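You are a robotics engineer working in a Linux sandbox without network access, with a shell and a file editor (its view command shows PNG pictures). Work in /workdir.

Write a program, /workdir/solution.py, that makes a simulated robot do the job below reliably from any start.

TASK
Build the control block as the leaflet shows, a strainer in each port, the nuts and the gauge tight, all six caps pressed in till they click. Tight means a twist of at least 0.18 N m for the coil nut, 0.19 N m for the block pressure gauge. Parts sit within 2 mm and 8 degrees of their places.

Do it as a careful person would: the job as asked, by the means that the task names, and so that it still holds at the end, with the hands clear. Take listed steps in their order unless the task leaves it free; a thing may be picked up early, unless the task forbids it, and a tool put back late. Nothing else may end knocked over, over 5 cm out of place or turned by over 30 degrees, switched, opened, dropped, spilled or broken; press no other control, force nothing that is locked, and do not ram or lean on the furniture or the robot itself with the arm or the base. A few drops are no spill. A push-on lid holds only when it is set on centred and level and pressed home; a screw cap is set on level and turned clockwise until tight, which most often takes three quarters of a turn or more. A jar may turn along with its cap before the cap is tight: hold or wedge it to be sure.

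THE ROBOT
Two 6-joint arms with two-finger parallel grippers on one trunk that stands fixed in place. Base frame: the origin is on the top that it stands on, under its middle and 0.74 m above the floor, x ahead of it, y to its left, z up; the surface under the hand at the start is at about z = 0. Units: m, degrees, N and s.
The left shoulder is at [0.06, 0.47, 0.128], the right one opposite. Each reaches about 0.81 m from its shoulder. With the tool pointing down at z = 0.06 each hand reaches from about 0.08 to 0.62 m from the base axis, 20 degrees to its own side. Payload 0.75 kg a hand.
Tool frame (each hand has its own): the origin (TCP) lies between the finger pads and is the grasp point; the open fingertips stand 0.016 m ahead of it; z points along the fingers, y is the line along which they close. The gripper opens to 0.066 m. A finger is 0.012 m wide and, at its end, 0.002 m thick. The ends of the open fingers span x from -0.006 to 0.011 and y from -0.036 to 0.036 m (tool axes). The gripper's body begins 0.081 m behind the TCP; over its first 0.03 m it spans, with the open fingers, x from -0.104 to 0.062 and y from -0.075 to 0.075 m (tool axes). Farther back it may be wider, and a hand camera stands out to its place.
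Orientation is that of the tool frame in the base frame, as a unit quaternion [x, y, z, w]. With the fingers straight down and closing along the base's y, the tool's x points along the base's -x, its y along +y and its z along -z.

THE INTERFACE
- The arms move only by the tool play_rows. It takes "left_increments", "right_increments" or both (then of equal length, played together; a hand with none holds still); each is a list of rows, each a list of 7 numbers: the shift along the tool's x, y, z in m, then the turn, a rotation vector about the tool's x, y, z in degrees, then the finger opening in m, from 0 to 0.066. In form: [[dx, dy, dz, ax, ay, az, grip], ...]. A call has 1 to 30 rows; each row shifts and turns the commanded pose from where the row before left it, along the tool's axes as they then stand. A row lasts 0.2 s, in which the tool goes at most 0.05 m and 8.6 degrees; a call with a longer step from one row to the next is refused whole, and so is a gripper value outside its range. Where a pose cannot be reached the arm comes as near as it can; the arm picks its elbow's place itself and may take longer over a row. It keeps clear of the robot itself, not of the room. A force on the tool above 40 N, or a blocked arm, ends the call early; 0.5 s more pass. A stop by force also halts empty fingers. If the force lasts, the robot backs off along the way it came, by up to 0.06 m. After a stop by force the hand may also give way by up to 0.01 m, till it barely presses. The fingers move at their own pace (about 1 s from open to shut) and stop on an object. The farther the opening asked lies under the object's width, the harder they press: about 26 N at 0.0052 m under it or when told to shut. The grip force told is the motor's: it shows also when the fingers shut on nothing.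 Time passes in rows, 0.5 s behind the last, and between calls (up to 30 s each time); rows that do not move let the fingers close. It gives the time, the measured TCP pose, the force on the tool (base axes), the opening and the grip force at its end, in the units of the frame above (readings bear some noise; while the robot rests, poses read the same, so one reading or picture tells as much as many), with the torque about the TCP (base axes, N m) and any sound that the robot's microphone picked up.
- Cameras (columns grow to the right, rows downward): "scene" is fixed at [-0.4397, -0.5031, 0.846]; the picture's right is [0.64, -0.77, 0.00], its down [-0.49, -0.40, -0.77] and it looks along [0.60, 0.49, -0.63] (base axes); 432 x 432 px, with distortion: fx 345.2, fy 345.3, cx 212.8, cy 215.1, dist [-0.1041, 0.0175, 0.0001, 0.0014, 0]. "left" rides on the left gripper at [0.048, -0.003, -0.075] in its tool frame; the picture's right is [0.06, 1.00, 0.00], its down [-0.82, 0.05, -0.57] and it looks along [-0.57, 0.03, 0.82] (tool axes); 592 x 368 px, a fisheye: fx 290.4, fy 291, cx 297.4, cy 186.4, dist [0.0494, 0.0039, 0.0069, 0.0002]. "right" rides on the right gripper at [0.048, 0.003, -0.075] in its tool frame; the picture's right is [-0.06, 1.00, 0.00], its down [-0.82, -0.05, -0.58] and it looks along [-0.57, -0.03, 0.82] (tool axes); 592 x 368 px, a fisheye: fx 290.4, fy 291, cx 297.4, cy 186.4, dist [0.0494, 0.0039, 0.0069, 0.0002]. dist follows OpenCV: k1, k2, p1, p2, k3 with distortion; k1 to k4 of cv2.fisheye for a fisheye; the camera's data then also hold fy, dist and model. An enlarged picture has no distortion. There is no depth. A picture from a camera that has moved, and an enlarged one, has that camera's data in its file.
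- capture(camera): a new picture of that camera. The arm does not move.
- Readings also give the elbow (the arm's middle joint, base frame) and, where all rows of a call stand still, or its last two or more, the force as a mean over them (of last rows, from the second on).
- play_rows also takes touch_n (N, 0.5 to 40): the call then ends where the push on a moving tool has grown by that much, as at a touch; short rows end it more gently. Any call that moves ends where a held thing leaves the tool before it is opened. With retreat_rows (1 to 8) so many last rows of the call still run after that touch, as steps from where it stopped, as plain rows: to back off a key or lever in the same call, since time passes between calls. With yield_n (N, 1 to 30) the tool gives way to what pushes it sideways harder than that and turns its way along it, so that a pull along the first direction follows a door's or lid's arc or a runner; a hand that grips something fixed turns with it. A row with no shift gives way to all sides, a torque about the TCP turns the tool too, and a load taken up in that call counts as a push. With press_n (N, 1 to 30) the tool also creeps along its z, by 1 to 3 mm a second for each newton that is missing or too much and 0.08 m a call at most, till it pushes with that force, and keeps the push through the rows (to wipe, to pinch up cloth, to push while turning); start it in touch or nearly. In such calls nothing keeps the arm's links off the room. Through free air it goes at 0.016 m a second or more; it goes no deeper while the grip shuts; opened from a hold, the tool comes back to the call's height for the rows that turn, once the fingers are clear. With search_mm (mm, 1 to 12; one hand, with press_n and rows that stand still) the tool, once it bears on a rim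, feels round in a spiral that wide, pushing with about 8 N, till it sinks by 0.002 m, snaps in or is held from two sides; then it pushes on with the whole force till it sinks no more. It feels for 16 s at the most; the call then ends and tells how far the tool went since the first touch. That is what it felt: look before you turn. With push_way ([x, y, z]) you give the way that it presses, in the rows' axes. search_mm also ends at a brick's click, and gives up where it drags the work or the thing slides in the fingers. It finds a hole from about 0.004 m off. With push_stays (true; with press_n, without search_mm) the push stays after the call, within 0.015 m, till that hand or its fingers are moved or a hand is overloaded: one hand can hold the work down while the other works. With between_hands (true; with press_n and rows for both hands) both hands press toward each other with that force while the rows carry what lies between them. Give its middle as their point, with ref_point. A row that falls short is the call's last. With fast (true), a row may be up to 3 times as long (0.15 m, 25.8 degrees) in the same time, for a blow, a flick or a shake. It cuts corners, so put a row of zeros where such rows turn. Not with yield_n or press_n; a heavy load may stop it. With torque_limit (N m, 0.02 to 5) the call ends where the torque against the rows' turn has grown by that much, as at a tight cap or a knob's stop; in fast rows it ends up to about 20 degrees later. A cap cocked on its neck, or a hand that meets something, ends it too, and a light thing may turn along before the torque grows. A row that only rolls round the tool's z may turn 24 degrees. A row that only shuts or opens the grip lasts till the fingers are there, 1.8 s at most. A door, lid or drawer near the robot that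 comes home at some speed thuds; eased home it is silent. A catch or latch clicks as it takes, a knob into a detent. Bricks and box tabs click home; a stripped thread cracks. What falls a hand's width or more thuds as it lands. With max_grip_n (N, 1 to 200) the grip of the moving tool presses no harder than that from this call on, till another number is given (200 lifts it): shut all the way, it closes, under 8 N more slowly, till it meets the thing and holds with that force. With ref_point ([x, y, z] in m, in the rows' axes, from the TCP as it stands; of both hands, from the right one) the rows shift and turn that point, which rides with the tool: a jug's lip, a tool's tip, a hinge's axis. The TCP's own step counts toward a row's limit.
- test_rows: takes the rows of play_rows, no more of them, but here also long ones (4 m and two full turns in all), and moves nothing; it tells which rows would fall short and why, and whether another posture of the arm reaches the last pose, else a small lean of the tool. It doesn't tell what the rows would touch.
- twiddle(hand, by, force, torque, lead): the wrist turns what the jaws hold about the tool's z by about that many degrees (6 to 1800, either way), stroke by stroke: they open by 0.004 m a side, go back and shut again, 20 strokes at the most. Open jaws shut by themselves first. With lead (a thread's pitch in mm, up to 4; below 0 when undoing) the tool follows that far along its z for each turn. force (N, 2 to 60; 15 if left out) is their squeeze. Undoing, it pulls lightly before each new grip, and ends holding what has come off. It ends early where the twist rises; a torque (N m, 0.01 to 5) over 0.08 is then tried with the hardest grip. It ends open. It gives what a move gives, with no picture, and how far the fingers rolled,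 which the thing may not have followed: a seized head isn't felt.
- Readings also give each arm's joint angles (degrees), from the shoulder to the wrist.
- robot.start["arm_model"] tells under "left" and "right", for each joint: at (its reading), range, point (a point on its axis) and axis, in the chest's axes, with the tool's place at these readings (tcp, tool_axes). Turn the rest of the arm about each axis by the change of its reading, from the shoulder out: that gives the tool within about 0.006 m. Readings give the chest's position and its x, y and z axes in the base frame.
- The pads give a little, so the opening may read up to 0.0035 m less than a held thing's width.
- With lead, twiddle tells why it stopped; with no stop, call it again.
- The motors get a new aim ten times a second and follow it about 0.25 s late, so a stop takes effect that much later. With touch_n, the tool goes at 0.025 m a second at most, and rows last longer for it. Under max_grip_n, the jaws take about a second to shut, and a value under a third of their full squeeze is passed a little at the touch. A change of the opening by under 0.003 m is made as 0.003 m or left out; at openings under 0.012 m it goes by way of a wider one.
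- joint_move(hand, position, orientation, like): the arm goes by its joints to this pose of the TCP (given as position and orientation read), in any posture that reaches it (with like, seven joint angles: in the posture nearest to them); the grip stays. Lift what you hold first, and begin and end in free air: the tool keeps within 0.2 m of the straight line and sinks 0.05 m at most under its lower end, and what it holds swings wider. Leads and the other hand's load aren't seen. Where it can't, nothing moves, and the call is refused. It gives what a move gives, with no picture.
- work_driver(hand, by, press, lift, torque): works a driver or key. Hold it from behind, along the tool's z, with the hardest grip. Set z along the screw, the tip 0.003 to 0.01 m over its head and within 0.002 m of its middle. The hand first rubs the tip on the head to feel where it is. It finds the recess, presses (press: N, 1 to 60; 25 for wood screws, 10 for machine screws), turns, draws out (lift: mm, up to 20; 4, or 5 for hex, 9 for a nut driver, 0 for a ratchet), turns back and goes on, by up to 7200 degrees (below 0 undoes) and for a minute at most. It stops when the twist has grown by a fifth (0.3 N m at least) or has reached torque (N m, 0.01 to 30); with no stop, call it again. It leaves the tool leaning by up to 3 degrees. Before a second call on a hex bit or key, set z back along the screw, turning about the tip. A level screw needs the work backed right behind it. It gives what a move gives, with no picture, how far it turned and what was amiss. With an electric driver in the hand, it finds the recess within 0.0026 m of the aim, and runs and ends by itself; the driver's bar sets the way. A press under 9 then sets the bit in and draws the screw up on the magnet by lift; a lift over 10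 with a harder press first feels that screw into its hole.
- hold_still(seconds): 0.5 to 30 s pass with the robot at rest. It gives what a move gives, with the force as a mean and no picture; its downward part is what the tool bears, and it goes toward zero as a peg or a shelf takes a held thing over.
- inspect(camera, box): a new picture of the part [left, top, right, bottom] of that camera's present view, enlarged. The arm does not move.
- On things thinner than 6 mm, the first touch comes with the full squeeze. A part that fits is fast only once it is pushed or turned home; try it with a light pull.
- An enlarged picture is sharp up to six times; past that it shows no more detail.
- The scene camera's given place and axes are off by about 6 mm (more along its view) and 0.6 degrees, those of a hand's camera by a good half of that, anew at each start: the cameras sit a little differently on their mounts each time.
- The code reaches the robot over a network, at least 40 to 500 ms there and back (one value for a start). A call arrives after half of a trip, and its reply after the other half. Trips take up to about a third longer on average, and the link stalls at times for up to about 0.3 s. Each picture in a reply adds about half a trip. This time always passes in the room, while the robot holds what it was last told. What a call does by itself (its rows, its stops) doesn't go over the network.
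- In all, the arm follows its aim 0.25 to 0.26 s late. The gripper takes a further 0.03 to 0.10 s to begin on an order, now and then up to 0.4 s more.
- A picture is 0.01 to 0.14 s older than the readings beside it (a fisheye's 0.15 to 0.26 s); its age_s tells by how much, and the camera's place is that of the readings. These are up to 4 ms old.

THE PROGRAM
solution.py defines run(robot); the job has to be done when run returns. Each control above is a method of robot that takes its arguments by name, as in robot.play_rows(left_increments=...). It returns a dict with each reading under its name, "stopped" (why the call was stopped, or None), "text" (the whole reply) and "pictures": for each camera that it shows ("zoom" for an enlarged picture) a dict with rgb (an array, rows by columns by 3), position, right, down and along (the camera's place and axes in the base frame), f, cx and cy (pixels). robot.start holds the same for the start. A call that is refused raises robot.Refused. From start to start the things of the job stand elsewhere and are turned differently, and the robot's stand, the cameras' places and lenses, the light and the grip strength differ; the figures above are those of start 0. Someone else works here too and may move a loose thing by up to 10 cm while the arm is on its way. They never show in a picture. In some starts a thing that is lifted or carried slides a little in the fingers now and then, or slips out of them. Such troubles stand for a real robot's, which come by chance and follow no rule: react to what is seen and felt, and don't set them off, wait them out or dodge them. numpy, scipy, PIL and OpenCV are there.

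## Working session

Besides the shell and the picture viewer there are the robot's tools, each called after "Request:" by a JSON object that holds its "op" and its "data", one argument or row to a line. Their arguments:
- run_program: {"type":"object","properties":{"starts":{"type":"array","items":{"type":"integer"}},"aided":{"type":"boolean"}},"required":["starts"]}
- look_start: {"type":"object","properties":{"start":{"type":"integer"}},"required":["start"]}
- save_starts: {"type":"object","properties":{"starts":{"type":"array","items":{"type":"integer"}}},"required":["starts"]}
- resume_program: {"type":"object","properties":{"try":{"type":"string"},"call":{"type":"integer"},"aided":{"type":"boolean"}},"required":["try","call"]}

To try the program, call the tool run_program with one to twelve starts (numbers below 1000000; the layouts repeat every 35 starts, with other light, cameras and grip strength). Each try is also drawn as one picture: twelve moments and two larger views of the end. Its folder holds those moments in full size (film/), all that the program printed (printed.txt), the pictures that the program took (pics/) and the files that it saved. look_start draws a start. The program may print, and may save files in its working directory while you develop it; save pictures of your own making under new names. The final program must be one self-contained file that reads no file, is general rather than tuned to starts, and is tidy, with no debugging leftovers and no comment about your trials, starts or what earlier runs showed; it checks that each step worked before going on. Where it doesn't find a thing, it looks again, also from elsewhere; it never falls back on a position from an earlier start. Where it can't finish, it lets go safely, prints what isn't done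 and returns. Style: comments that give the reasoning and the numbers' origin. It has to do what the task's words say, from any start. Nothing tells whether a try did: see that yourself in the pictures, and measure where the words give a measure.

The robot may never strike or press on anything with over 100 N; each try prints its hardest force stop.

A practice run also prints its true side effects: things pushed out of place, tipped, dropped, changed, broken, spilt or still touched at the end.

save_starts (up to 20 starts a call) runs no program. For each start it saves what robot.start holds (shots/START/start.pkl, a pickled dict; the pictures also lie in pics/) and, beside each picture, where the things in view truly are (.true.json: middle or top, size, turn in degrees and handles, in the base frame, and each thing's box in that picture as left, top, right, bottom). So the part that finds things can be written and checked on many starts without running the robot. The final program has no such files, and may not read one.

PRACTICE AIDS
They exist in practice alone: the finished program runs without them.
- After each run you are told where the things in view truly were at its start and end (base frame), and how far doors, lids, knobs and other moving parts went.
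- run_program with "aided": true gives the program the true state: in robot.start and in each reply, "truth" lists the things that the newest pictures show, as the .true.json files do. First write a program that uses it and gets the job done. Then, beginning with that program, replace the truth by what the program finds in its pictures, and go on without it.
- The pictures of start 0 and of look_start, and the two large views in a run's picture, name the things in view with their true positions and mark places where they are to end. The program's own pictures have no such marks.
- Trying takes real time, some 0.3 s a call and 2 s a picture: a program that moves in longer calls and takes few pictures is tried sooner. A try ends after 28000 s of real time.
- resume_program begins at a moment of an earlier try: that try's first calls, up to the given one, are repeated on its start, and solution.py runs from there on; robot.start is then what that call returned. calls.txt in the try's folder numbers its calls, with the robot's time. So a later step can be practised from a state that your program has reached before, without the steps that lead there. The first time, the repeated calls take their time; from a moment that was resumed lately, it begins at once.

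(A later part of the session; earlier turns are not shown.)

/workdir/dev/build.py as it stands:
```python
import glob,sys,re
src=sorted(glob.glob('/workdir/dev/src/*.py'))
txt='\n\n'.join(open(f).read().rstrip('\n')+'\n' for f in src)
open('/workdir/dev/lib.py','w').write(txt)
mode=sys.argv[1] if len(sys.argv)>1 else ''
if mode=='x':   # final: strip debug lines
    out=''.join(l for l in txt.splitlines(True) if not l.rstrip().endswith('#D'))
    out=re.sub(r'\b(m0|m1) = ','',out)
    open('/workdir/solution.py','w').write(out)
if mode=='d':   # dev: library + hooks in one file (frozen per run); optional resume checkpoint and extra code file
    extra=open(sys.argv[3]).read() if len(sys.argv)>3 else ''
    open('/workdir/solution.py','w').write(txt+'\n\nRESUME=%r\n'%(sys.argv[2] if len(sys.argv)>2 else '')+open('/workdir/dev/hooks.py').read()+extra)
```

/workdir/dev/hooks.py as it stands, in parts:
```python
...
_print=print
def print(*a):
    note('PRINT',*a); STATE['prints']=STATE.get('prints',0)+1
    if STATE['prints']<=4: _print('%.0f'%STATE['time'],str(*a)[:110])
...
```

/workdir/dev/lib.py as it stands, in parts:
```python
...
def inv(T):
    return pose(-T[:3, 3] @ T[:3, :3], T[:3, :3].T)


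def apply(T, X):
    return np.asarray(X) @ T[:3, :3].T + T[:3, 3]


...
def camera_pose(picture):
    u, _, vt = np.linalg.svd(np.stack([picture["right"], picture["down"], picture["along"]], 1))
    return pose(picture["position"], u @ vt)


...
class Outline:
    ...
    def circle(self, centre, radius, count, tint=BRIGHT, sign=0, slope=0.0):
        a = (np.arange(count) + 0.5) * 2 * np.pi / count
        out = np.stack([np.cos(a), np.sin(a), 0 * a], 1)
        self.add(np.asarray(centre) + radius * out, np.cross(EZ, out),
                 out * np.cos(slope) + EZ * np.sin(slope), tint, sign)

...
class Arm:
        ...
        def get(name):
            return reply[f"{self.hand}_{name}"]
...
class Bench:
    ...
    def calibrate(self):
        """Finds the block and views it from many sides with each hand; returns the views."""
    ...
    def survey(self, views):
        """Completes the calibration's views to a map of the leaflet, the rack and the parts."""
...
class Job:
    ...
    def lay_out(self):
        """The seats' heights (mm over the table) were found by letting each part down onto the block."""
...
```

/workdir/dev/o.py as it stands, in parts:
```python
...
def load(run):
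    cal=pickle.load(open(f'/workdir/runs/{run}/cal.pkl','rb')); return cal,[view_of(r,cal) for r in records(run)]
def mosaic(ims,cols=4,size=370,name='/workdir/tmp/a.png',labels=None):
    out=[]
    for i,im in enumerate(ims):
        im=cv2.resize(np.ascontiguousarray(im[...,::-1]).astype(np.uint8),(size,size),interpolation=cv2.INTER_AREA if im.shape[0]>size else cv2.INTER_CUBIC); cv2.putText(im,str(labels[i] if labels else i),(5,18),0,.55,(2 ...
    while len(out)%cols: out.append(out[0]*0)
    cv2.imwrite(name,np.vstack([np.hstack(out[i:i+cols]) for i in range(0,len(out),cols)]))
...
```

Request:
{"op": "run_program", "data": {
  "starts": [20,21,22,23,24,25,26,27,28,29,30,31],
  "aided": false
}}

```text
start 20: the program ran to its end; ended at 1783 s after 980 calls; force stops 1, the hardest at 40 N; side effects: none; picture: runs/031_start20/film.png
truly, at the start (base frame, m): coil spacer middle [0.082, 0.22, 0.005], turned 160.0 degrees; valve coil middle [0.413, -0.031, 0.022], turned 22.0 degrees; port strainer middle [0.433, -0.148, 0.011], turned 123.0 degrees; coil spacer middle [0.281, 0.164, 0.005], turned 56.0 degrees; valve coil middle [0.216, 0.151, 0.022], turned -152.0 degrees; port strainer middle [0.219, -0.113, 0.011], turned -2.0 degrees; coil spacer middle [0.405, 0.098, 0.005], turned -6.0 degrees; valve coil middle [0.175, 0.261, 0.022], turned -3.0 degrees; port strainer middle [0.144, -0.36, 0.011], turned 70.0 degrees; coil nut middle [0.205, 0.002, 0.007], turned -92.0 degrees; terminal cap middle [0.137, -0.137, 0.01], turned 164.0 degrees; block port cap middle [0.143, -0.285, 0.012], turned -167.0 degrees; coil nut middle [0.221, -0.042, 0.007], turned 179.0 degrees; terminal cap middle [0.479, -0.41, 0.01], turned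 139.0 degrees; block port cap middle [0.289, -0.434, 0.012], turned 41.0 degrees; coil nut middle [0.195, 0.369, 0.007], turned -97.0 degrees
truly, at the end (base frame, m): coil spacer middle [0.346, 0.065, 0.07], turned -10.0 degrees; valve coil middle [0.334, -0.065, 0.096], turned -90.0 degrees; coil spacer middle [0.345, 0.0, 0.07], turned 165.0 degrees; valve coil middle [0.334, 0.065, 0.096], turned -90.0 degrees; port strainer middle [0.284, -0.033, 0.036], turned 127.0 degrees; coil spacer middle [0.345, -0.065, 0.07], turned 143.0 degrees; valve coil middle [0.333, 0.0, 0.096], turned -91.0 degrees; port strainer middle [0.284, -0.098, 0.036], turned 56.0 degrees; coil nut middle [0.345, -0.065, 0.125], turned 147.0 degrees; terminal cap middle [0.314, 0.065, 0.106], turned 2.0 degrees; block port cap middle [0.284, -0.033, 0.061], turned 91.0 degrees; coil nut middle [0.345, 0.065, 0.125], turned -174.0 degrees; terminal cap middle [0.313, 0.0, 0.106], turned -4.0 degrees; block port cap middle [0.284, 0.032, 0.061], turned -149.0 degrees; coil nut middle [0.345, 0.0, 0.125], turned 95.0 degrees; terminal cap middle [0.314, -0.065, 0.106], turned 12.0 degrees
port cap: the port cap is not as it was seen before

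start 21: the program ran to its end; ended at 1739 s after 1008 calls; force stops 0; side effects: none; picture: runs/031_start21/film.png
truly, at the start (base frame, m): coil spacer middle [0.231, -0.085, 0.005], turned -159.0 degrees; valve coil middle [0.485, 0.288, 0.022], turned 170.0 degrees; port strainer middle [0.227, -0.222, 0.011], turned 29.0 degrees; coil spacer middle [0.15, -0.075, 0.005], turned -92.0 degrees; valve coil middle [0.011, 0.176, 0.022], turned 33.0 degrees; port strainer middle [0.179, -0.284, 0.011], turned -40.0 degrees; coil spacer middle [0.266, 0.175, 0.005], turned -15.0 degrees; valve coil middle [0.495, 0.389, 0.022], turned 32.0 degrees; port strainer middle [0.212, -0.35, 0.011], turned 38.0 degrees; coil nut middle [0.418, 0.158, 0.007], turned 127.0 degrees; terminal cap middle [0.19, -0.403, 0.01], turned 89.0 degrees; block port cap middle [0.114, -0.221, 0.012], turned 61.0 degrees; coil nut middle [0.366, 0.329, 0.007], turned 120.0 degrees; terminal cap middle [0.285, -0.231, 0.01], turned 170.0 degrees; block port cap middle [0.214, -0.019, 0.012], turned -119.0 degrees; coil nut middle [0.157, 0.231, 0.007], turned 56.0 degrees
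truly, at the end (base frame, m): coil spacer middle [0.345, -0.001, 0.07], turned -149.0 degrees; valve coil middle [0.334, 0.065, 0.096], turned -90.0 degrees; port strainer middle [0.284, -0.097, 0.036], turned -5.0 degrees; coil spacer middle [0.345, -0.065, 0.07], turned 7.0 degrees; valve coil middle [0.333, 0.0, 0.096], turned -91.0 degrees; port strainer middle [0.284, -0.032, 0.036], turned -7.0 degrees; coil spacer middle [0.346, 0.065, 0.07], turned -65.0 degrees; valve coil middle [0.334, -0.065, 0.096], turned -90.0 degrees; port strainer middle [0.284, 0.033, 0.036], turned -164.0 degrees; coil nut middle [0.345, 0.065, 0.125], turned -78.0 degrees; terminal cap middle [0.314, -0.065, 0.106], turned -9.0 degrees; block port cap middle [0.284, -0.098, 0.061], turned 111.0 degrees; coil nut middle [0.345, -0.065, 0.125], turned 32.0 degrees; terminal cap middle [0.313, 0.0, 0.106], turned 180.0 degrees; block port cap middle [0.284, -0.033, 0.061], turned 90.0 degrees; coil nut middle [0.345, 0.0, 0.125], turned -106.0 degrees
port cap: the fingers did not shut on the port cap as they should
terminal cap: the terminal cap is not as it was seen before

start 22: the program ran to its end; ended at 2079 s after 1004 calls; force stops 0; side effects: none; picture: runs/031_start22/film.png
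truly, at the start (base frame, m): coil spacer middle [0.489, 0.34, 0.005], turned 4.0 degrees; valve coil middle [0.227, 0.456, 0.022], turned -74.0 degrees; port strainer middle [0.445, 0.043, 0.011], turned 159.0 degrees; coil spacer middle [0.24, 0.248, 0.005], turned -26.0 degrees; valve coil middle [0.334, 0.264, 0.022], turned 71.0 degrees; port strainer middle [0.245, -0.062, 0.011], turned -39.0 degrees; coil spacer middle [0.099, 0.151, 0.005], turned -9.0 degrees; valve coil middle [0.205, 0.357, 0.022], turned -72.0 degrees; port strainer middle [0.259, -0.196, 0.011], turned 171.0 degrees; coil nut middle [0.429, 0.396, 0.007], turned -118.0 degrees; terminal cap middle [0.447, -0.238, 0.01], turned -160.0 degrees; block port cap middle [0.166, 0.06, 0.012], turned 130.0 degrees; coil nut middle [0.406, 0.483, 0.007], turned -88.0 degrees; terminal cap middle [0.213, -0.151, 0.01], turned 7.0 degrees; block port cap middle [0.409, -0.055, 0.012], turned -80.0 degrees; coil nut middle [0.208, 0.109, 0.007], turned -83.0 degrees
truly, at the end (base frame, m): coil spacer middle [0.345, 0.165, 0.07], turned 4.0 degrees; valve coil middle [0.333, 0.165, 0.096], turned -90.0 degrees; port strainer middle [0.284, 0.067, 0.036], turned -62.0 degrees; coil spacer middle [0.345, 0.035, 0.07], turned -165.0 degrees; valve coil middle [0.334, 0.035, 0.096], turned -90.0 degrees; port strainer middle [0.284, 0.132, 0.036], turned 174.0 degrees; valve coil middle [0.334, 0.1, 0.096], turned -90.0 degrees; coil nut middle [0.345, 0.165, 0.125], turned -179.0 degrees; terminal cap middle [0.314, 0.035, 0.106], turned 0.0 degrees; block port cap middle [0.284, 0.133, 0.061], turned 80.0 degrees; coil nut middle [0.345, 0.035, 0.125], turned 31.0 degrees; terminal cap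 middle [0.313, 0.165, 0.106], turned 0.0 degrees; block port cap middle [0.284, 0.068, 0.061], turned 161.0 degrees; coil nut middle [0.345, 0.1, 0.125], turned -144.0 degrees; terminal cap middle [0.314, 0.1, 0.106], turned -3.0 degrees; block port cap middle [0.284, 0.003, 0.061], turned -95.0 degrees
gauge: the gauge is not as it was seen before
gauge: the gauge is not as it was seen before

start 23: the program ran to its end; ended at 2000 s after 1110 calls; force stops 0; side effects: none; picture: runs/031_start23/film.png
truly, at the start (base frame, m): coil spacer middle [0.435, 0.111, 0.005], turned 103.0 degrees; valve coil middle [0.107, -0.008, 0.022], turned 29.0 degrees; port strainer middle [0.403, -0.066, 0.011], turned 126.0 degrees; coil spacer middle [0.221, 0.153, 0.005], turned -50.0 degrees; valve coil middle [0.288, 0.173, 0.022], turned -174.0 degrees; port strainer middle [0.17, -0.132, 0.011], turned 78.0 degrees; coil spacer middle [0.168, 0.306, 0.005], turned 147.0 degrees; valve coil middle [0.295, 0.305, 0.022], turned -122.0 degrees; port strainer middle [0.345, -0.461, 0.011], turned -2.0 degrees; coil nut middle [0.182, 0.03, 0.007], turned -61.0 degrees; terminal cap middle [0.43, -0.3, 0.01], turned 51.0 degrees; block port cap middle [0.052, -0.225, 0.012], turned 14.0 degrees; coil nut middle [0.369, 0.366, 0.007], turned 49.0 degrees; terminal cap middle [0.242, -0.043, 0.01], turned 65.0 degrees; block port cap middle [0.216, -0.361, 0.012], turned 5.0 degrees; coil nut middle [0.224, 0.261, 0.007], turned 68.0 degrees
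truly, at the end (base frame, m): coil spacer middle [0.345, 0.065, 0.07], turned 33.0 degrees; valve coil middle [0.334, -0.065, 0.096], turned -90.0 degrees; port strainer middle [0.284, -0.098, 0.036], turned 121.0 degrees; coil spacer middle [0.345, -0.065, 0.07], turned -130.0 degrees; valve coil middle [0.334, 0.0, 0.096], turned -90.0 degrees; port strainer middle [0.284, -0.033, 0.036], turned 178.0 degrees; coil spacer middle [0.344, 0.0, 0.07], turned 67.0 degrees; valve coil middle [0.334, 0.065, 0.096], turned -90.0 degrees; coil nut middle [0.345, -0.065, 0.125], turned 75.0 degrees; terminal cap middle [0.314, -0.001, 0.106], turned 14.0 degrees; block port cap middle [0.284, -0.033, 0.061], turned -76.0 degrees; coil nut middle [0.345, 0.065, 0.125], turned 101.0 degrees; terminal cap middle [0.314, 0.065, 0.106], turned -137.0 degrees; block port cap middle [0.284, -0.098, 0.061], turned 15.0 degrees; coil nut middle [0.345, 0.0, 0.125], turned 152.0 degrees; terminal cap middle [0.314, -0.065, 0.106], turned -16.0 degrees
coil: the coil is not as it was seen before
coil: the coil is not as it was seen before
terminal cap: the terminal cap is not as it was seen before
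terminal cap: the terminal cap is not as it was seen before

start 24: the program ran to its end; ended at 3781 s after 1878 calls; force stops 0; side effects: none; picture: runs/031_start24/film.png
truly, at the start (base frame, m): coil spacer middle [0.204, -0.028, 0.005], turned 114.0 degrees; valve coil middle [0.404, -0.029, 0.022], turned -166.0 degrees; port strainer middle [0.398, -0.162, 0.011], turned 95.0 degrees; coil spacer middle [0.397, 0.355, 0.005], turned -163.0 degrees; valve coil middle [0.212, 0.182, 0.022], turned 101.0 degrees; port strainer middle [0.088, -0.094, 0.011], turned 161.0 degrees; coil spacer middle [0.51, 0.375, 0.005], turned -44.0 degrees; valve coil middle [0.083, 0.301, 0.022], turned -6.0 degrees; port strainer middle [0.171, -0.218, 0.011], turned 104.0 degrees; coil nut middle [0.188, -0.086, 0.007], turned -87.0 degrees; terminal cap middle [0.21, -0.321, 0.01], turned -14.0 degrees; block port cap middle [0.231, 0.078, 0.012], turned -150.0 degrees; coil nut middle [0.338, 0.24, 0.007], turned 47.0 degrees; terminal cap middle [0.398, -0.109, 0.01], turned 133.0 degrees; block port cap middle [0.206, -0.14, 0.012], turned -167.0 degrees; coil nut middle [0.326, 0.456, 0.007], turned -178.0 degrees
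truly, at the end (base frame, m): coil spacer middle [0.345, -0.066, 0.07], turned -156.0 degrees; valve coil middle [0.5, -0.135, 0.018], turned 89.0 degrees; port strainer middle [0.284, 0.032, 0.036], turned -54.0 degrees; coil spacer middle [0.345, 0.0, 0.07], turned -63.0 degrees; valve coil middle [0.334, 0.065, 0.096], turned -90.0 degrees; valve coil middle [0.333, 0.0, 0.096], turned -91.0 degrees; port strainer middle [0.284, -0.097, 0.036], turned -41.0 degrees; coil nut middle [0.188, -0.086, 0.007], turned -87.0 degrees; terminal cap middle [0.21, -0.321, 0.01], turned -14.0 degrees; block port cap middle [0.284, -0.033, 0.061], turned -120.0 degrees; coil nut middle [0.338, 0.24, 0.007], turned 47.0 degrees; terminal cap middle [0.398, -0.109, 0.01], turned 133.0 degrees; block port cap middle [0.284, 0.032, 0.061], turned 8.0 degrees; coil nut middle [0.326, 0.456, 0.007], turned -178.0 degrees; terminal cap middle [0.232, -0.415, 0.01], turned 143.0 degrees; block port cap middle [0.284, -0.098, 0.061], turned -43.0 degrees
spacer: the fingers did not shut on the spacer as they should
spacer: the spacer is not as it was seen before
coil: stopped in row 14 (right hand): the held thing left the tool; the commanded pose is now the measured one
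coil: one is nowhere to be seen
coil: one is nowhere to be seen
coil: one is nowhere to be seen
coil: one is nowhere to be seen
coil: one is nowhere to be seen
coil: one is nowhere to be seen
coil: one is nowhere to be seen
coil: one is nowhere to be seen
coil: one is nowhere to be seen
coil: one is nowhere to be seen
coil: one is nowhere to be seen
coil: one is nowhere to be seen
coil: one is nowhere to be seen
coil: one is nowhere to be seen
not done: 1 of 3 coil(s)
not done: 3 of 3 nut(s)
not done: 3 of 3 terminal cap(s)

start 25: the program ran to its end; ended at 1481 s after 915 calls; force stops 0; side effects: none; picture: runs/031_start25/film.png
truly, at the start (base frame, m): coil spacer middle [0.158, 0.059, 0.005], turned 126.0 degrees; valve coil middle [0.425, 0.239, 0.022], turned 77.0 degrees; coil spacer middle [0.171, 0.278, 0.005], turned 103.0 degrees; valve coil middle [0.324, 0.367, 0.022], turned -151.0 degrees; port strainer middle [0.172, -0.234, 0.011], turned 20.0 degrees; coil spacer middle [0.146, 0.356, 0.005], turned 176.0 degrees; valve coil middle [0.228, 0.544, 0.022], turned -94.0 degrees; port strainer middle [0.393, -0.236, 0.011], turned -11.0 degrees; coil nut middle [0.206, 0.415, 0.007], turned 159.0 degrees; terminal cap middle [0.216, 0.142, 0.01], turned -43.0 degrees; block port cap middle [0.423, -0.07, 0.012], turned 54.0 degrees; coil nut middle [0.381, 0.465, 0.007], turned 128.0 degrees; terminal cap middle [0.178, -0.086, 0.01], turned 115.0 degrees; block port cap middle [0.326, -0.389, 0.012], turned -41.0 degrees; coil nut middle [0.145, 0.182, 0.007], turned -46.0 degrees; terminal cap middle [0.374, -0.384, 0.01], turned -126.0 degrees
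truly, at the end (base frame, m): coil spacer middle [0.345, 0.165, 0.07], turned -4.0 degrees; valve coil middle [0.333, 0.1, 0.096], turned -91.0 degrees; coil spacer middle [0.345, 0.035, 0.07], turned -127.0 degrees; valve coil middle [0.333, 0.035, 0.096], turned -90.0 degrees; port strainer middle [0.284, 0.002, 0.036], turned 49.0 degrees; coil spacer middle [0.345, 0.1, 0.07], turned 37.0 degrees; valve coil middle [0.334, 0.165, 0.096], turned -90.0 degrees; port strainer middle [0.284, 0.067, 0.036], turned -102.0 degrees; coil nut middle [0.345, 0.165, 0.125], turned 17.0 degrees; terminal cap middle [0.314, 0.165, 0.106], turned 179.0 degrees; block port cap middle [0.284, 0.067, 0.061], turned -6.0 degrees; coil nut middle [0.345, 0.035, 0.125], turned -100.0 degrees; terminal cap middle [0.313, 0.036, 0.106], turned -5.0 degrees; block port cap middle [0.284, 0.002, 0.061], turned 138.0 degrees; coil nut middle [0.345, 0.1, 0.125], turned 81.0 degrees; terminal cap middle [0.313, 0.1, 0.106], turned 180.0 degrees

start 26: the program ran to its end; ended at 1886 s after 1106 calls; force stops 0; side effects: none; picture: runs/031_start26/film.png
truly, at the start (base frame, m): coil spacer middle [0.361, 0.299, 0.005], turned 145.0 degrees; valve coil middle [0.179, 0.155, 0.022], turned 26.0 degrees; port strainer middle [0.434, -0.102, 0.011], turned -4.0 degrees; coil spacer middle [0.285, 0.256, 0.005], turned 131.0 degrees; valve coil middle [0.089, 0.246, 0.022], turned 153.0 degrees; port strainer middle [0.504, -0.243, 0.011], turned 16.0 degrees; coil spacer middle [0.422, 0.054, 0.005], turned -11.0 degrees; valve coil middle [0.544, 0.345, 0.022], turned -45.0 degrees; port strainer middle [0.565, -0.215, 0.011], turned -123.0 degrees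; coil nut middle [0.336, 0.378, 0.007], turned 161.0 degrees; terminal cap middle [0.428, 0.006, 0.01], turned -64.0 degrees; block port cap middle [0.274, -0.161, 0.012], turned 119.0 degrees; coil nut middle [0.548, 0.451, 0.007], turned -124.0 degrees; terminal cap middle [0.466, -0.238, 0.01], turned -165.0 degrees; block port cap middle [0.077, -0.234, 0.012], turned 48.0 degrees; coil nut middle [0.245, 0.322, 0.007], turned -22.0 degrees
truly, at the end (base frame, m): coil spacer middle [0.345, 0.1, 0.07], turned 65.0 degrees; valve coil middle [0.334, 0.166, 0.096], turned -91.0 degrees; port strainer middle [0.284, 0.132, 0.036], turned 92.0 degrees; coil spacer middle [0.345, 0.035, 0.07], turned -130.0 degrees; valve coil middle [0.334, 0.036, 0.096], turned -91.0 degrees; port strainer middle [0.284, 0.003, 0.036], turned 180.0 degrees; coil spacer middle [0.345, 0.165, 0.07], turned 109.0 degrees; valve coil middle [0.334, 0.1, 0.096], turned -91.0 degrees; coil nut middle [0.345, 0.1, 0.125], turned 23.0 degrees; terminal cap middle [0.314, 0.166, 0.106], turned 13.0 degrees; block port cap middle [0.284, 0.002, 0.061], turned -112.0 degrees; coil nut middle [0.345, 0.165, 0.125], turned 154.0 degrees; terminal cap middle [0.314, 0.036, 0.106], turned -27.0 degrees; block port cap middle [0.284, 0.067, 0.061], turned 108.0 degrees; coil nut middle [0.345, 0.035, 0.125], turned 137.0 degrees; terminal cap middle [0.314, 0.1, 0.106], turned 172.0 degrees
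coil: stopped in row 7 (left hand): the held thing left the tool; the commanded pose is now the measured one

start 27: the program ran to its end; ended at 1885 s after 1032 calls; force stops 0; side effects: none; picture: runs/031_start27/film.png
truly, at the start (base frame, m): coil spacer middle [0.209, 0.066, 0.005], turned -128.0 degrees; valve coil middle [0.219, 0.461, 0.022], turned 119.0 degrees; port strainer middle [0.204, -0.169, 0.011], turned 109.0 degrees; coil spacer middle [0.192, 0.346, 0.005], turned -165.0 degrees; valve coil middle [0.287, 0.196, 0.022], turned 144.0 degrees; port strainer middle [0.419, -0.311, 0.011], turned 36.0 degrees; coil spacer middle [0.124, 0.033, 0.005], turned 38.0 degrees; valve coil middle [0.079, 0.285, 0.022], turned 61.0 degrees; port strainer middle [0.28, -0.46, 0.011], turned -48.0 degrees; coil nut middle [0.16, 0.231, 0.007], turned -38.0 degrees; terminal cap middle [0.448, -0.351, 0.01], turned 171.0 degrees; block port cap middle [0.136, -0.034, 0.012], turned -103.0 degrees; coil nut middle [0.178, 0.14, 0.007], turned 78.0 degrees; terminal cap middle [0.426, -0.124, 0.01], turned -170.0 degrees; block port cap middle [0.145, -0.171, 0.012], turned -163.0 degrees; coil nut middle [0.391, 0.353, 0.007], turned 146.0 degrees
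truly, at the end (base frame, m): valve coil middle [0.333, 0.0, 0.096], turned -91.0 degrees; coil spacer middle [0.345, 0.064, 0.07], turned -92.0 degrees; valve coil middle [0.333, 0.065, 0.096], turned -90.0 degrees; valve coil middle [0.333, -0.064, 0.096], turned -91.0 degrees; coil nut middle [0.345, 0.0, 0.125], turned -176.0 degrees; terminal cap middle [0.313, -0.064, 0.106], turned -167.0 degrees; block port cap middle [0.284, 0.032, 0.061], turned -73.0 degrees; coil nut middle [0.345, 0.065, 0.125], turned -143.0 degrees; terminal cap middle [0.313, 0.065, 0.106], turned 14.0 degrees; block port cap middle [0.284, -0.098, 0.061], turned 27.0 degrees; coil nut middle [0.345, -0.065, 0.125], turned 59.0 degrees; terminal cap middle [0.313, 0.0, 0.106], turned -169.0 degrees; block port cap middle [0.284, -0.033, 0.061], turned 176.0 degrees; block pressure gauge middle [0.345, -0.132, 0.069], turned -152.0 degrees; strainer carrier middle [0.36, -0.33, 0.008], turned -90.0 degrees
coil: the coil has slid in the fingers
nut: stopped in row 8 (left hand): the held thing left the tool; the commanded pose is now the measured one
terminal cap: the terminal cap is not as it was seen before

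start 28: the program ran to its end; ended at 1741 s after 1041 calls; force stops 0; side effects: none; picture: runs/031_start28/film.png
truly, at the start (base frame, m): coil spacer middle [0.18, 0.125, 0.005], turned 29.0 degrees; valve coil middle [0.424, 0.086, 0.022], turned -97.0 degrees; port strainer middle [0.213, -0.308, 0.011], turned -127.0 degrees; coil spacer middle [0.064, 0.266, 0.005], turned -9.0 degrees; valve coil middle [0.283, 0.326, 0.022], turned 165.0 degrees; port strainer middle [0.143, -0.001, 0.011], turned 136.0 degrees; coil spacer middle [0.138, 0.269, 0.005], turned -2.0 degrees; valve coil middle [0.368, 0.481, 0.022], turned 6.0 degrees; port strainer middle [0.184, 0.075, 0.011], turned -74.0 degrees; coil nut middle [0.312, 0.401, 0.007], turned 116.0 degrees; terminal cap middle [0.224, -0.02, 0.01], turned -101.0 degrees; block port cap middle [0.284, -0.138, 0.012], turned 28.0 degrees; coil nut middle [0.223, 0.206, 0.007], turned 53.0 degrees; terminal cap middle [0.222, -0.121, 0.01], turned 73.0 degrees; block port cap middle [0.183, -0.228, 0.012], turned -93.0 degrees; coil nut middle [0.061, 0.141, 0.007], turned 76.0 degrees
truly, at the end (base frame, m): coil spacer middle [0.345, 0.035, 0.07], turned 100.0 degrees; valve coil middle [0.333, 0.165, 0.096], turned -91.0 degrees; coil spacer middle [0.345, 0.165, 0.07], turned 41.0 degrees; valve coil middle [0.333, 0.035, 0.096], turned -90.0 degrees; port strainer middle [0.284, 0.067, 0.036], turned 90.0 degrees; coil spacer middle [0.345, 0.1, 0.07], turned 119.0 degrees; valve coil middle [0.333, 0.1, 0.096], turned -90.0 degrees; port strainer middle [0.284, 0.133, 0.036], turned -105.0 degrees; coil nut middle [0.345, 0.1, 0.125], turned -117.0 degrees; terminal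 cap middle [0.313, 0.035, 0.106], turned 8.0 degrees; block port cap middle [0.284, 0.067, 0.061], turned -122.0 degrees; coil nut middle [0.345, 0.035, 0.125], turned 17.0 degrees; terminal cap middle [0.313, 0.1, 0.106], turned 32.0 degrees; block port cap middle [0.284, 0.003, 0.061], turned -43.0 degrees; coil nut middle [0.345, 0.165, 0.125], turned 46.0 degrees; terminal cap middle [0.313, 0.166, 0.106], turned 178.0 degrees
strainer: the strainer is not as it was seen before
coil: stopped in row 6 (left hand): the held thing left the tool; the commanded pose is now the measured one

start 29: the program ran to its end; ended at 1787 s after 1009 calls; force stops 0; side effects: none; picture: runs/031_start29/film.png
truly, at the start (base frame, m): coil spacer middle [0.167, -0.054, 0.005], turned 98.0 degrees; valve coil middle [0.428, 0.071, 0.022], turned 175.0 degrees; port strainer middle [0.186, -0.179, 0.011], turned 4.0 degrees; coil spacer middle [0.115, 0.17, 0.005], turned 16.0 degrees; valve coil middle [0.256, 0.192, 0.022], turned -167.0 degrees; port strainer middle [0.238, -0.112, 0.011], turned 12.0 degrees; coil spacer middle [0.138, 0.088, 0.005], turned -127.0 degrees; valve coil middle [0.237, 0.394, 0.022], turned 151.0 degrees; port strainer middle [0.296, -0.273, 0.011], turned 86.0 degrees; coil nut middle [0.118, 0.352, 0.007], turned -171.0 degrees; terminal cap middle [0.148, -0.275, 0.01], turned -15.0 degrees; block port cap middle [0.217, -0.488, 0.012], turned -170.0 degrees; coil nut middle [0.395, 0.335, 0.007], turned -149.0 degrees; terminal cap middle [0.446, -0.098, 0.01], turned -164.0 degrees; block port cap middle [0.442, -0.187, 0.012], turned 107.0 degrees; coil nut middle [0.348, 0.146, 0.007], turned 89.0 degrees
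truly, at the end (base frame, m): coil spacer middle [0.345, 0.065, 0.07], turned 85.0 degrees; valve coil middle [0.334, 0.065, 0.096], turned -90.0 degrees; port strainer middle [0.284, -0.033, 0.036], turned 97.0 degrees; coil spacer middle [0.345, -0.065, 0.07], turned -73.0 degrees; valve coil middle [0.333, -0.065, 0.096], turned -91.0 degrees; port strainer middle [0.284, 0.032, 0.036], turned 129.0 degrees; coil spacer middle [0.345, 0.0, 0.07], turned 12.0 degrees; valve coil middle [0.334, 0.0, 0.096], turned -90.0 degrees; port strainer middle [0.284, -0.097, 0.036], turned -165.0 degrees; coil nut middle [0.345, -0.065, 0.125], turned 89.0 degrees; terminal cap middle [0.314, 0.0, 0.106], turned -31.0 degrees; block port cap middle [0.284, 0.032, 0.061], turned 31.0 degrees; coil nut middle [0.345, 0.065, 0.125], turned 32.0 degrees; terminal cap middle [0.313, -0.064, 0.106], turned -34.0 degrees; block port cap middle [0.284, -0.098, 0.061], turned -43.0 degrees; coil nut middle [0.345, 0.0, 0.125], turned -151.0 degrees
spacer: the spacer is not as it was seen before
spacer: the spacer is not as it was seen before
coil: the coil has slid in the fingers

start 30: the program ran to its end; ended at 1540 s after 956 calls; force stops 0; side effects: none; picture: runs/031_start30/film.png
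truly, at the start (base frame, m): coil spacer middle [0.226, 0.043, 0.005], turned 70.0 degrees; valve coil middle [0.161, 0.033, 0.022], turned -18.0 degrees; port strainer middle [0.202, -0.419, 0.011], turned 103.0 degrees; coil spacer middle [0.394, 0.397, 0.005], turned -149.0 degrees; valve coil middle [0.489, 0.258, 0.022], turned 10.0 degrees; port strainer middle [0.434, -0.297, 0.011], turned 157.0 degrees; coil spacer middle [0.157, 0.168, 0.005], turned -7.0 degrees; valve coil middle [0.29, 0.431, 0.022], turned -119.0 degrees; port strainer middle [0.236, -0.053, 0.011], turned 27.0 degrees; coil nut middle [0.095, 0.31, 0.007], turned -161.0 degrees; terminal cap middle [0.13, -0.265, 0.01], turned -126.0 degrees; block port cap middle [0.074, -0.218, 0.012], turned -45.0 degrees; coil nut middle [0.219, -0.014, 0.007], turned -1.0 degrees; terminal cap middle [0.244, -0.473, 0.01], turned -18.0 degrees; block port cap middle [0.222, -0.104, 0.012], turned -120.0 degrees; coil nut middle [0.356, 0.199, 0.007], turned -150.0 degrees
truly, at the end (base frame, m): coil spacer middle [0.345, -0.065, 0.07], turned 59.0 degrees; valve coil middle [0.334, -0.065, 0.096], turned -90.0 degrees; port strainer middle [0.284, -0.098, 0.036], turned -33.0 degrees; coil spacer middle [0.345, 0.065, 0.07], turned -170.0 degrees; valve coil middle [0.334, 0.0, 0.096], turned -90.0 degrees; port strainer middle [0.284, -0.032, 0.036], turned 145.0 degrees; coil spacer middle [0.345, 0.0, 0.07], turned -57.0 degrees; valve coil middle [0.333, 0.065, 0.096], turned -90.0 degrees; port strainer middle [0.284, 0.032, 0.036], turned 79.0 degrees; coil nut middle [0.345, 0.0, 0.125], turned 131.0 degrees; terminal cap middle [0.313, 0.065, 0.106], turned 168.0 degrees; block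 port cap middle [0.284, -0.098, 0.061], turned 149.0 degrees; coil nut middle [0.345, -0.065, 0.125], turned 5.0 degrees; terminal cap middle [0.314, 0.0, 0.106], turned -175.0 degrees; block port cap middle [0.284, 0.032, 0.061], turned 71.0 degrees; coil nut middle [0.345, 0.065, 0.125], turned 171.0 degrees
port cap: the port cap is not as it was seen before

start 31: the program ran to its end; ended at 1590 s after 954 calls; force stops 0; side effects: none; picture: runs/031_start31/film.png
truly, at the start (base frame, m): coil spacer middle [0.177, -0.064, 0.005], turned 0.0 degrees; valve coil middle [0.161, 0.33, 0.022], turned 43.0 degrees; port strainer middle [0.351, -0.039, 0.011], turned 22.0 degrees; coil spacer middle [0.36, 0.01, 0.005], turned -39.0 degrees; valve coil middle [0.307, 0.435, 0.022], turned -64.0 degrees; port strainer middle [0.354, -0.158, 0.011], turned -159.0 degrees; coil spacer middle [0.266, 0.203, 0.005], turned -64.0 degrees; valve coil middle [0.184, 0.129, 0.022], turned 3.0 degrees; port strainer middle [0.197, -0.11, 0.011], turned 137.0 degrees; coil nut middle [0.069, 0.043, 0.007], turned 170.0 degrees; terminal cap middle [-0.009, -0.294, 0.01], turned 133.0 degrees; block port cap middle [0.167, -0.261, 0.012], turned 124.0 degrees; coil nut middle [0.159, 0.259, 0.007], turned -115.0 degrees; terminal cap middle [0.109, -0.029, 0.01], turned -58.0 degrees; block port cap middle [0.135, -0.141, 0.012], turned -83.0 degrees; coil nut middle [0.38, 0.375, 0.007], turned -179.0 degrees
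truly, at the end (base frame, m): coil spacer middle [0.296, -0.015, 0.07], turned -180.0 degrees; valve coil middle [0.283, -0.015, 0.096], turned -90.0 degrees; port strainer middle [0.234, 0.083, 0.036], turned -146.0 degrees; coil spacer middle [0.295, 0.05, 0.07], turned 162.0 degrees; valve coil middle [0.284, 0.115, 0.096], turned -90.0 degrees; port strainer middle [0.234, 0.018, 0.036], turned -21.0 degrees; coil spacer middle [0.295, 0.115, 0.07], turned -154.0 degrees; valve coil middle [0.283, 0.051, 0.096], turned -90.0 degrees; port strainer middle [0.234, -0.048, 0.036], turned 10.0 degrees; coil nut middle [0.295, -0.015, 0.125], turned 168.0 degrees; terminal cap middle [0.263, 0.051, 0.106], turned -67.0 degrees; block port cap middle [0.234, 0.018, 0.061], turned -35.0 degrees; coil nut middle [0.295, 0.05, 0.125], turned 123.0 degrees; terminal cap middle [0.264, 0.115, 0.106], turned -15.0 degrees; block port cap middle [0.234, -0.048, 0.061], turned 127.0 degrees; coil nut middle [0.295, 0.115, 0.125], turned 78.0 degrees
gauge: the gauge is not as it was seen before
```

```bash
cd /workdir; ls runs/031_start24 runs/031_start24/film; ls runs/031_start24/pics | wc -l; ls runs/031_start24/pics | tail -4; grep -v -E "(play_rows|joint_move|inspect|test_rows)$" runs/031_start20/calls.txt | head
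```

```text
runs/031_start24:
calls.txt
film
film.png
pics
printed.txt
solution.py

runs/031_start24/film:
00_0s.png
01_84s.png
02_152s.png
03_362s.png
04_687s.png
05_948s.png
06_1304s.png
07_1611s.png
08_2211s.png
09_3021s.png
10_3353s.png
11_3781s.png
1462
995_zoom.json
995_zoom.png
998_zoom.json
998_zoom.png
```

View /workdir/runs/031_start24/film.png

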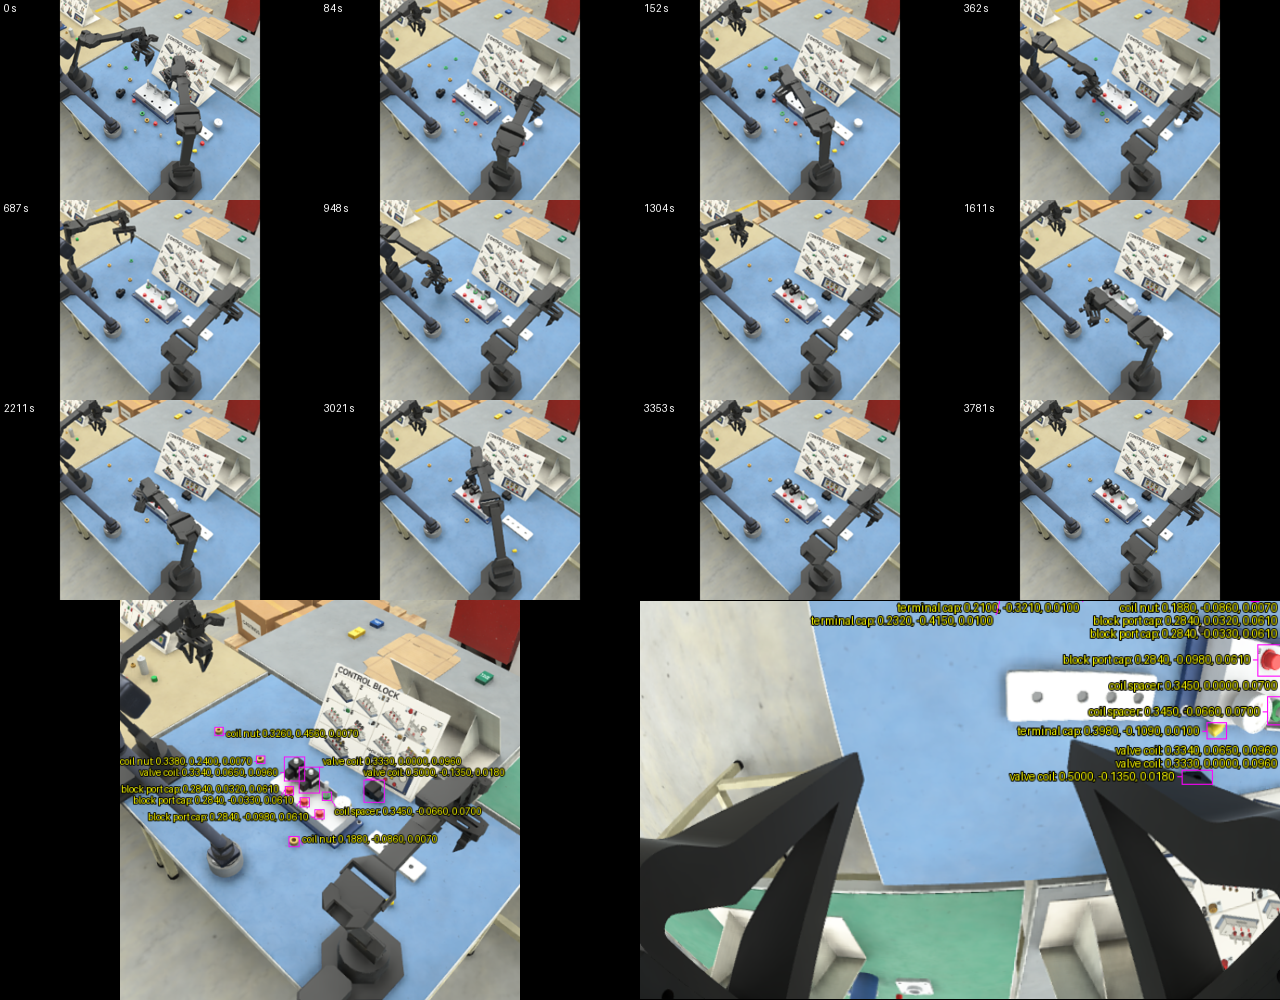

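```bash
cd /workdir; head -c 600 runs/031_start24/pics/998_zoom.json; echo; cat > dev/t48.py <<'E'
from o import *
import os
run=sys.argv[1]; P=np.array(eval(sys.argv[2])); first=int(sys.argv[3]); n=int(sys.argv[4]) if len(sys.argv)>4 else 10
fs=sorted(glob.glob(f'/workdir/runs/{run}/pics/*_zoom.json'),key=lambda f:int(os.path.basename(f).split('_')[0]))
ims=[];lab=[];tot=0
for f in fs:
    k=int(os.path.basename(f).split('_')[0])
    if k<first: continue
    d=json.load(open(f)); d=d.get('camera',d) if isinstance(d.get('camera'),dict) else d
    T=camera_pose(d); Y=apply(inv(T),P); uv=Y[:2]/Y[2]*d['f']+[d['cx'],d['cy']]
    if Y[2]>0 and (uv>40).all() and (uv<552).all():
        tot+=1
        if len(ims)<n:
            im=cv2.imread(f[:-4]+'png')[...,::-1].copy(); cv2.circle(im,tuple(map(int,uv)),6,(255,0,255),2); ims.append(im); lab.append('%d f%d'%(k,d['f']))
print(tot,len(fs)); mosaic(ims,cols=5,size=300,labels=lab)
E
awk '$2>1150 && $2<1330' runs/031_start24/calls.txt | grep inspect | tr '\n' ';' | cut -c1-900
```

```text
{"position": [0.3992, -0.2345, 0.2713], "right": [0.2917, 0.9564, -0.013], "down": [0.8552, -0.2547, 0.4514], "along": [0.4284, -0.1428, -0.8922], "f": 396.9, "cx": 298.8, "cy": 330.5, "age_s": 0.164}
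666 1150.2 s inspect;668 1154.3 s inspect;670 1157.4 s inspect;672 1160.2 s inspect;675 1168.8 s inspect;678 1177.1 s inspect;680 1180.4 s inspect;682 1184.7 s inspect;684 1188.3 s inspect;686 1191.3 s inspect;688 1197.0 s inspect;692 1208.9 s inspect;694 1211.7 s inspect;696 1216.8 s inspect;698 1222.4 s inspect;700 1227.4 s inspect;702 1231.0 s inspect;705 1240.6 s inspect;707 1243.4 s inspect;709 1246.6 s inspect;711 1250.1 s inspect;713 1254.5 s inspect;715 1259.5 s inspect;717 1263.9 s inspect;719 1266.6 s inspect;721 1270.9 s inspect;723 1273.0 s inspect;725 1278.0 s inspect;727 1281.0 s inspect;729 1284.4 s inspect;731 1287.8 s inspect;733 1293.5 s inspect;736 1300.6 s inspect;738 1303.6 s inspect;740 1307.6 s inspect;742 1314.2 s inspect;744 1316.7 s inspect;746 1320.1 s inspect;748 1323.2 s inspect;
```

```bash
cd /workdir/dev; python3 t48.py 031_start24 "(.5,-.135,.018)" 640 15; sed -n 630,668p ../runs/031_start24/calls.txt | tr '\n' ';'
```

```text
96 728
630 1076.3 s play_rows;631 1076.4 s inspect;632 1081.7 s play_rows;633 1081.8 s inspect;634 1085.3 s play_rows;635 1085.4 s inspect;636 1091.0 s play_rows;637 1091.1 s inspect;638 1094.9 s play_rows;639 1097.8 s play_rows;640 1097.9 s inspect;641 1101.9 s play_rows;642 1102.0 s inspect;643 1106.4 s play_rows;644 1106.5 s inspect;645 1109.5 s play_rows;646 1109.6 s inspect;647 1112.0 s play_rows;648 1112.1 s inspect;649 1116.0 s play_rows;650 1116.1 s inspect;651 1121.9 s play_rows;652 1121.9 s inspect;653 1124.4 s play_rows;654 1128.0 s play_rows;655 1128.1 s inspect;656 1131.5 s play_rows;657 1131.6 s inspect;658 1134.3 s play_rows;659 1134.4 s inspect;660 1137.6 s play_rows;661 1137.7 s inspect;662 1141.0 s play_rows;663 1144.6 s play_rows;664 1144.7 s inspect;665 1150.1 s play_rows;666 1150.2 s inspect;667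 1154.2 s play_rows;668 1154.3 s inspect;
```

View /workdir/tmp/a.png

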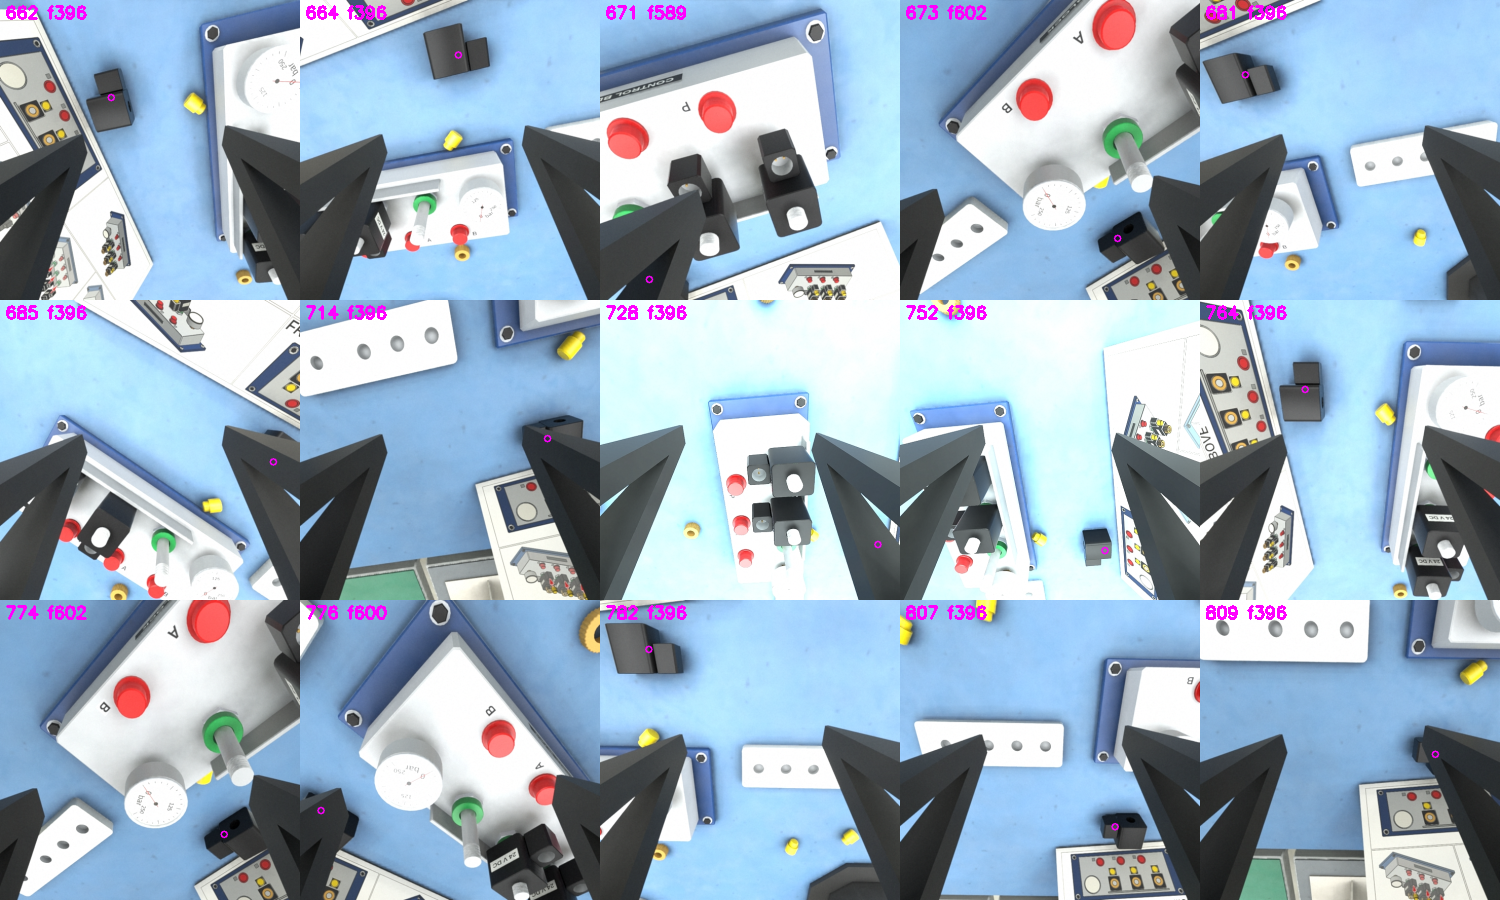

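```bash
cd /workdir; cat > dev/x_survey.py <<'E'
def experiment(job):
    job.bench.survey(job.bench.calibrate()); job.lay_out()
    b=job.bench; _print('leaflet',[np.round(s.low,3).tolist()+np.round(s.high,3).tolist() for s in b.leaflet],'fixtures',len(b.fixtures),'loose',len(b.loose))
    for S in job.seats.values():
        for s in S: s.done=True
E
python3 dev/build.py d "" dev/x_survey.py
```

```text
(no output)
```

Request:
{"op": "run_program", "data": {
  "starts": [24],
  "aided": true
}}

```text
start 24: the program ran to its end; ended at 175 s after 81 calls; force stops 0; side effects: none; picture: runs/032_start24/film.png
truly, at the start (base frame, m): coil spacer middle [0.204, -0.028, 0.005], turned 114.0 degrees; valve coil middle [0.404, -0.029, 0.022], turned -166.0 degrees; port strainer middle [0.398, -0.162, 0.011], turned 95.0 degrees; coil spacer middle [0.397, 0.355, 0.005], turned -163.0 degrees; valve coil middle [0.212, 0.182, 0.022], turned 101.0 degrees; port strainer middle [0.088, -0.094, 0.011], turned 161.0 degrees; coil spacer middle [0.51, 0.375, 0.005], turned -44.0 degrees; valve coil middle [0.083, 0.301, 0.022], turned -6.0 degrees; port strainer middle [0.171, -0.218, 0.011], turned 104.0 degrees; coil nut middle [0.188, -0.086, 0.007], turned -87.0 degrees; terminal cap middle [0.21, -0.321, 0.01], turned -14.0 degrees; block port cap middle [0.231, 0.078, 0.012], turned -150.0 degrees; coil nut middle [0.338, 0.24, 0.007], turned 47.0 degrees; terminal cap middle [0.398, -0.109, 0.01], turned 133.0 degrees; block port cap middle [0.206, -0.14, 0.012], turned -167.0 degrees; coil nut middle [0.326, 0.456, 0.007], turned -178.0 degrees
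truly, at the end (base frame, m): coil spacer middle [0.204, -0.028, 0.005], turned 114.0 degrees; valve coil middle [0.404, -0.029, 0.022], turned -166.0 degrees; port strainer middle [0.398, -0.162, 0.011], turned 95.0 degrees; coil spacer middle [0.397, 0.355, 0.005], turned -163.0 degrees; valve coil middle [0.212, 0.182, 0.022], turned 101.0 degrees; port strainer middle [0.088, -0.094, 0.011], turned 161.0 degrees; coil spacer middle [0.51, 0.375, 0.005], turned -44.0 degrees; valve coil middle [0.083, 0.301, 0.022], turned -6.0 degrees; port strainer middle [0.171, -0.218, 0.011], turned 104.0 degrees; coil nut middle [0.188, -0.086, 0.007], turned -87.0 degrees; terminal cap middle [0.21, -0.321, 0.01], turned -14.0 degrees; block port cap middle [0.231, 0.078, 0.012], turned -150.0 degrees; coil nut middle [0.338, 0.24, 0.007], turned 47.0 degrees; terminal cap middle [0.398, -0.109, 0.01], turned 133.0 degrees; block port cap middle [0.206, -0.14, 0.012], turned -167.0 degrees; coil nut middle [0.326, 0.456, 0.007], turned -178.0 degrees
leaflet [[0.481, -0.247, -0.077, 0.798, 0.184, 0.294]] fixtures 21 loose 16
done [3, 3, 1, 3, 3, 3, 3] setbacks 0 sim 175 real 137 cpu 27
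```

```bash
cd /workdir; python3 dev/build.py x; md5sum solution.py
```

```text
f7e0dd2e7c9aafff6cff796ed6352110  solution.py
```

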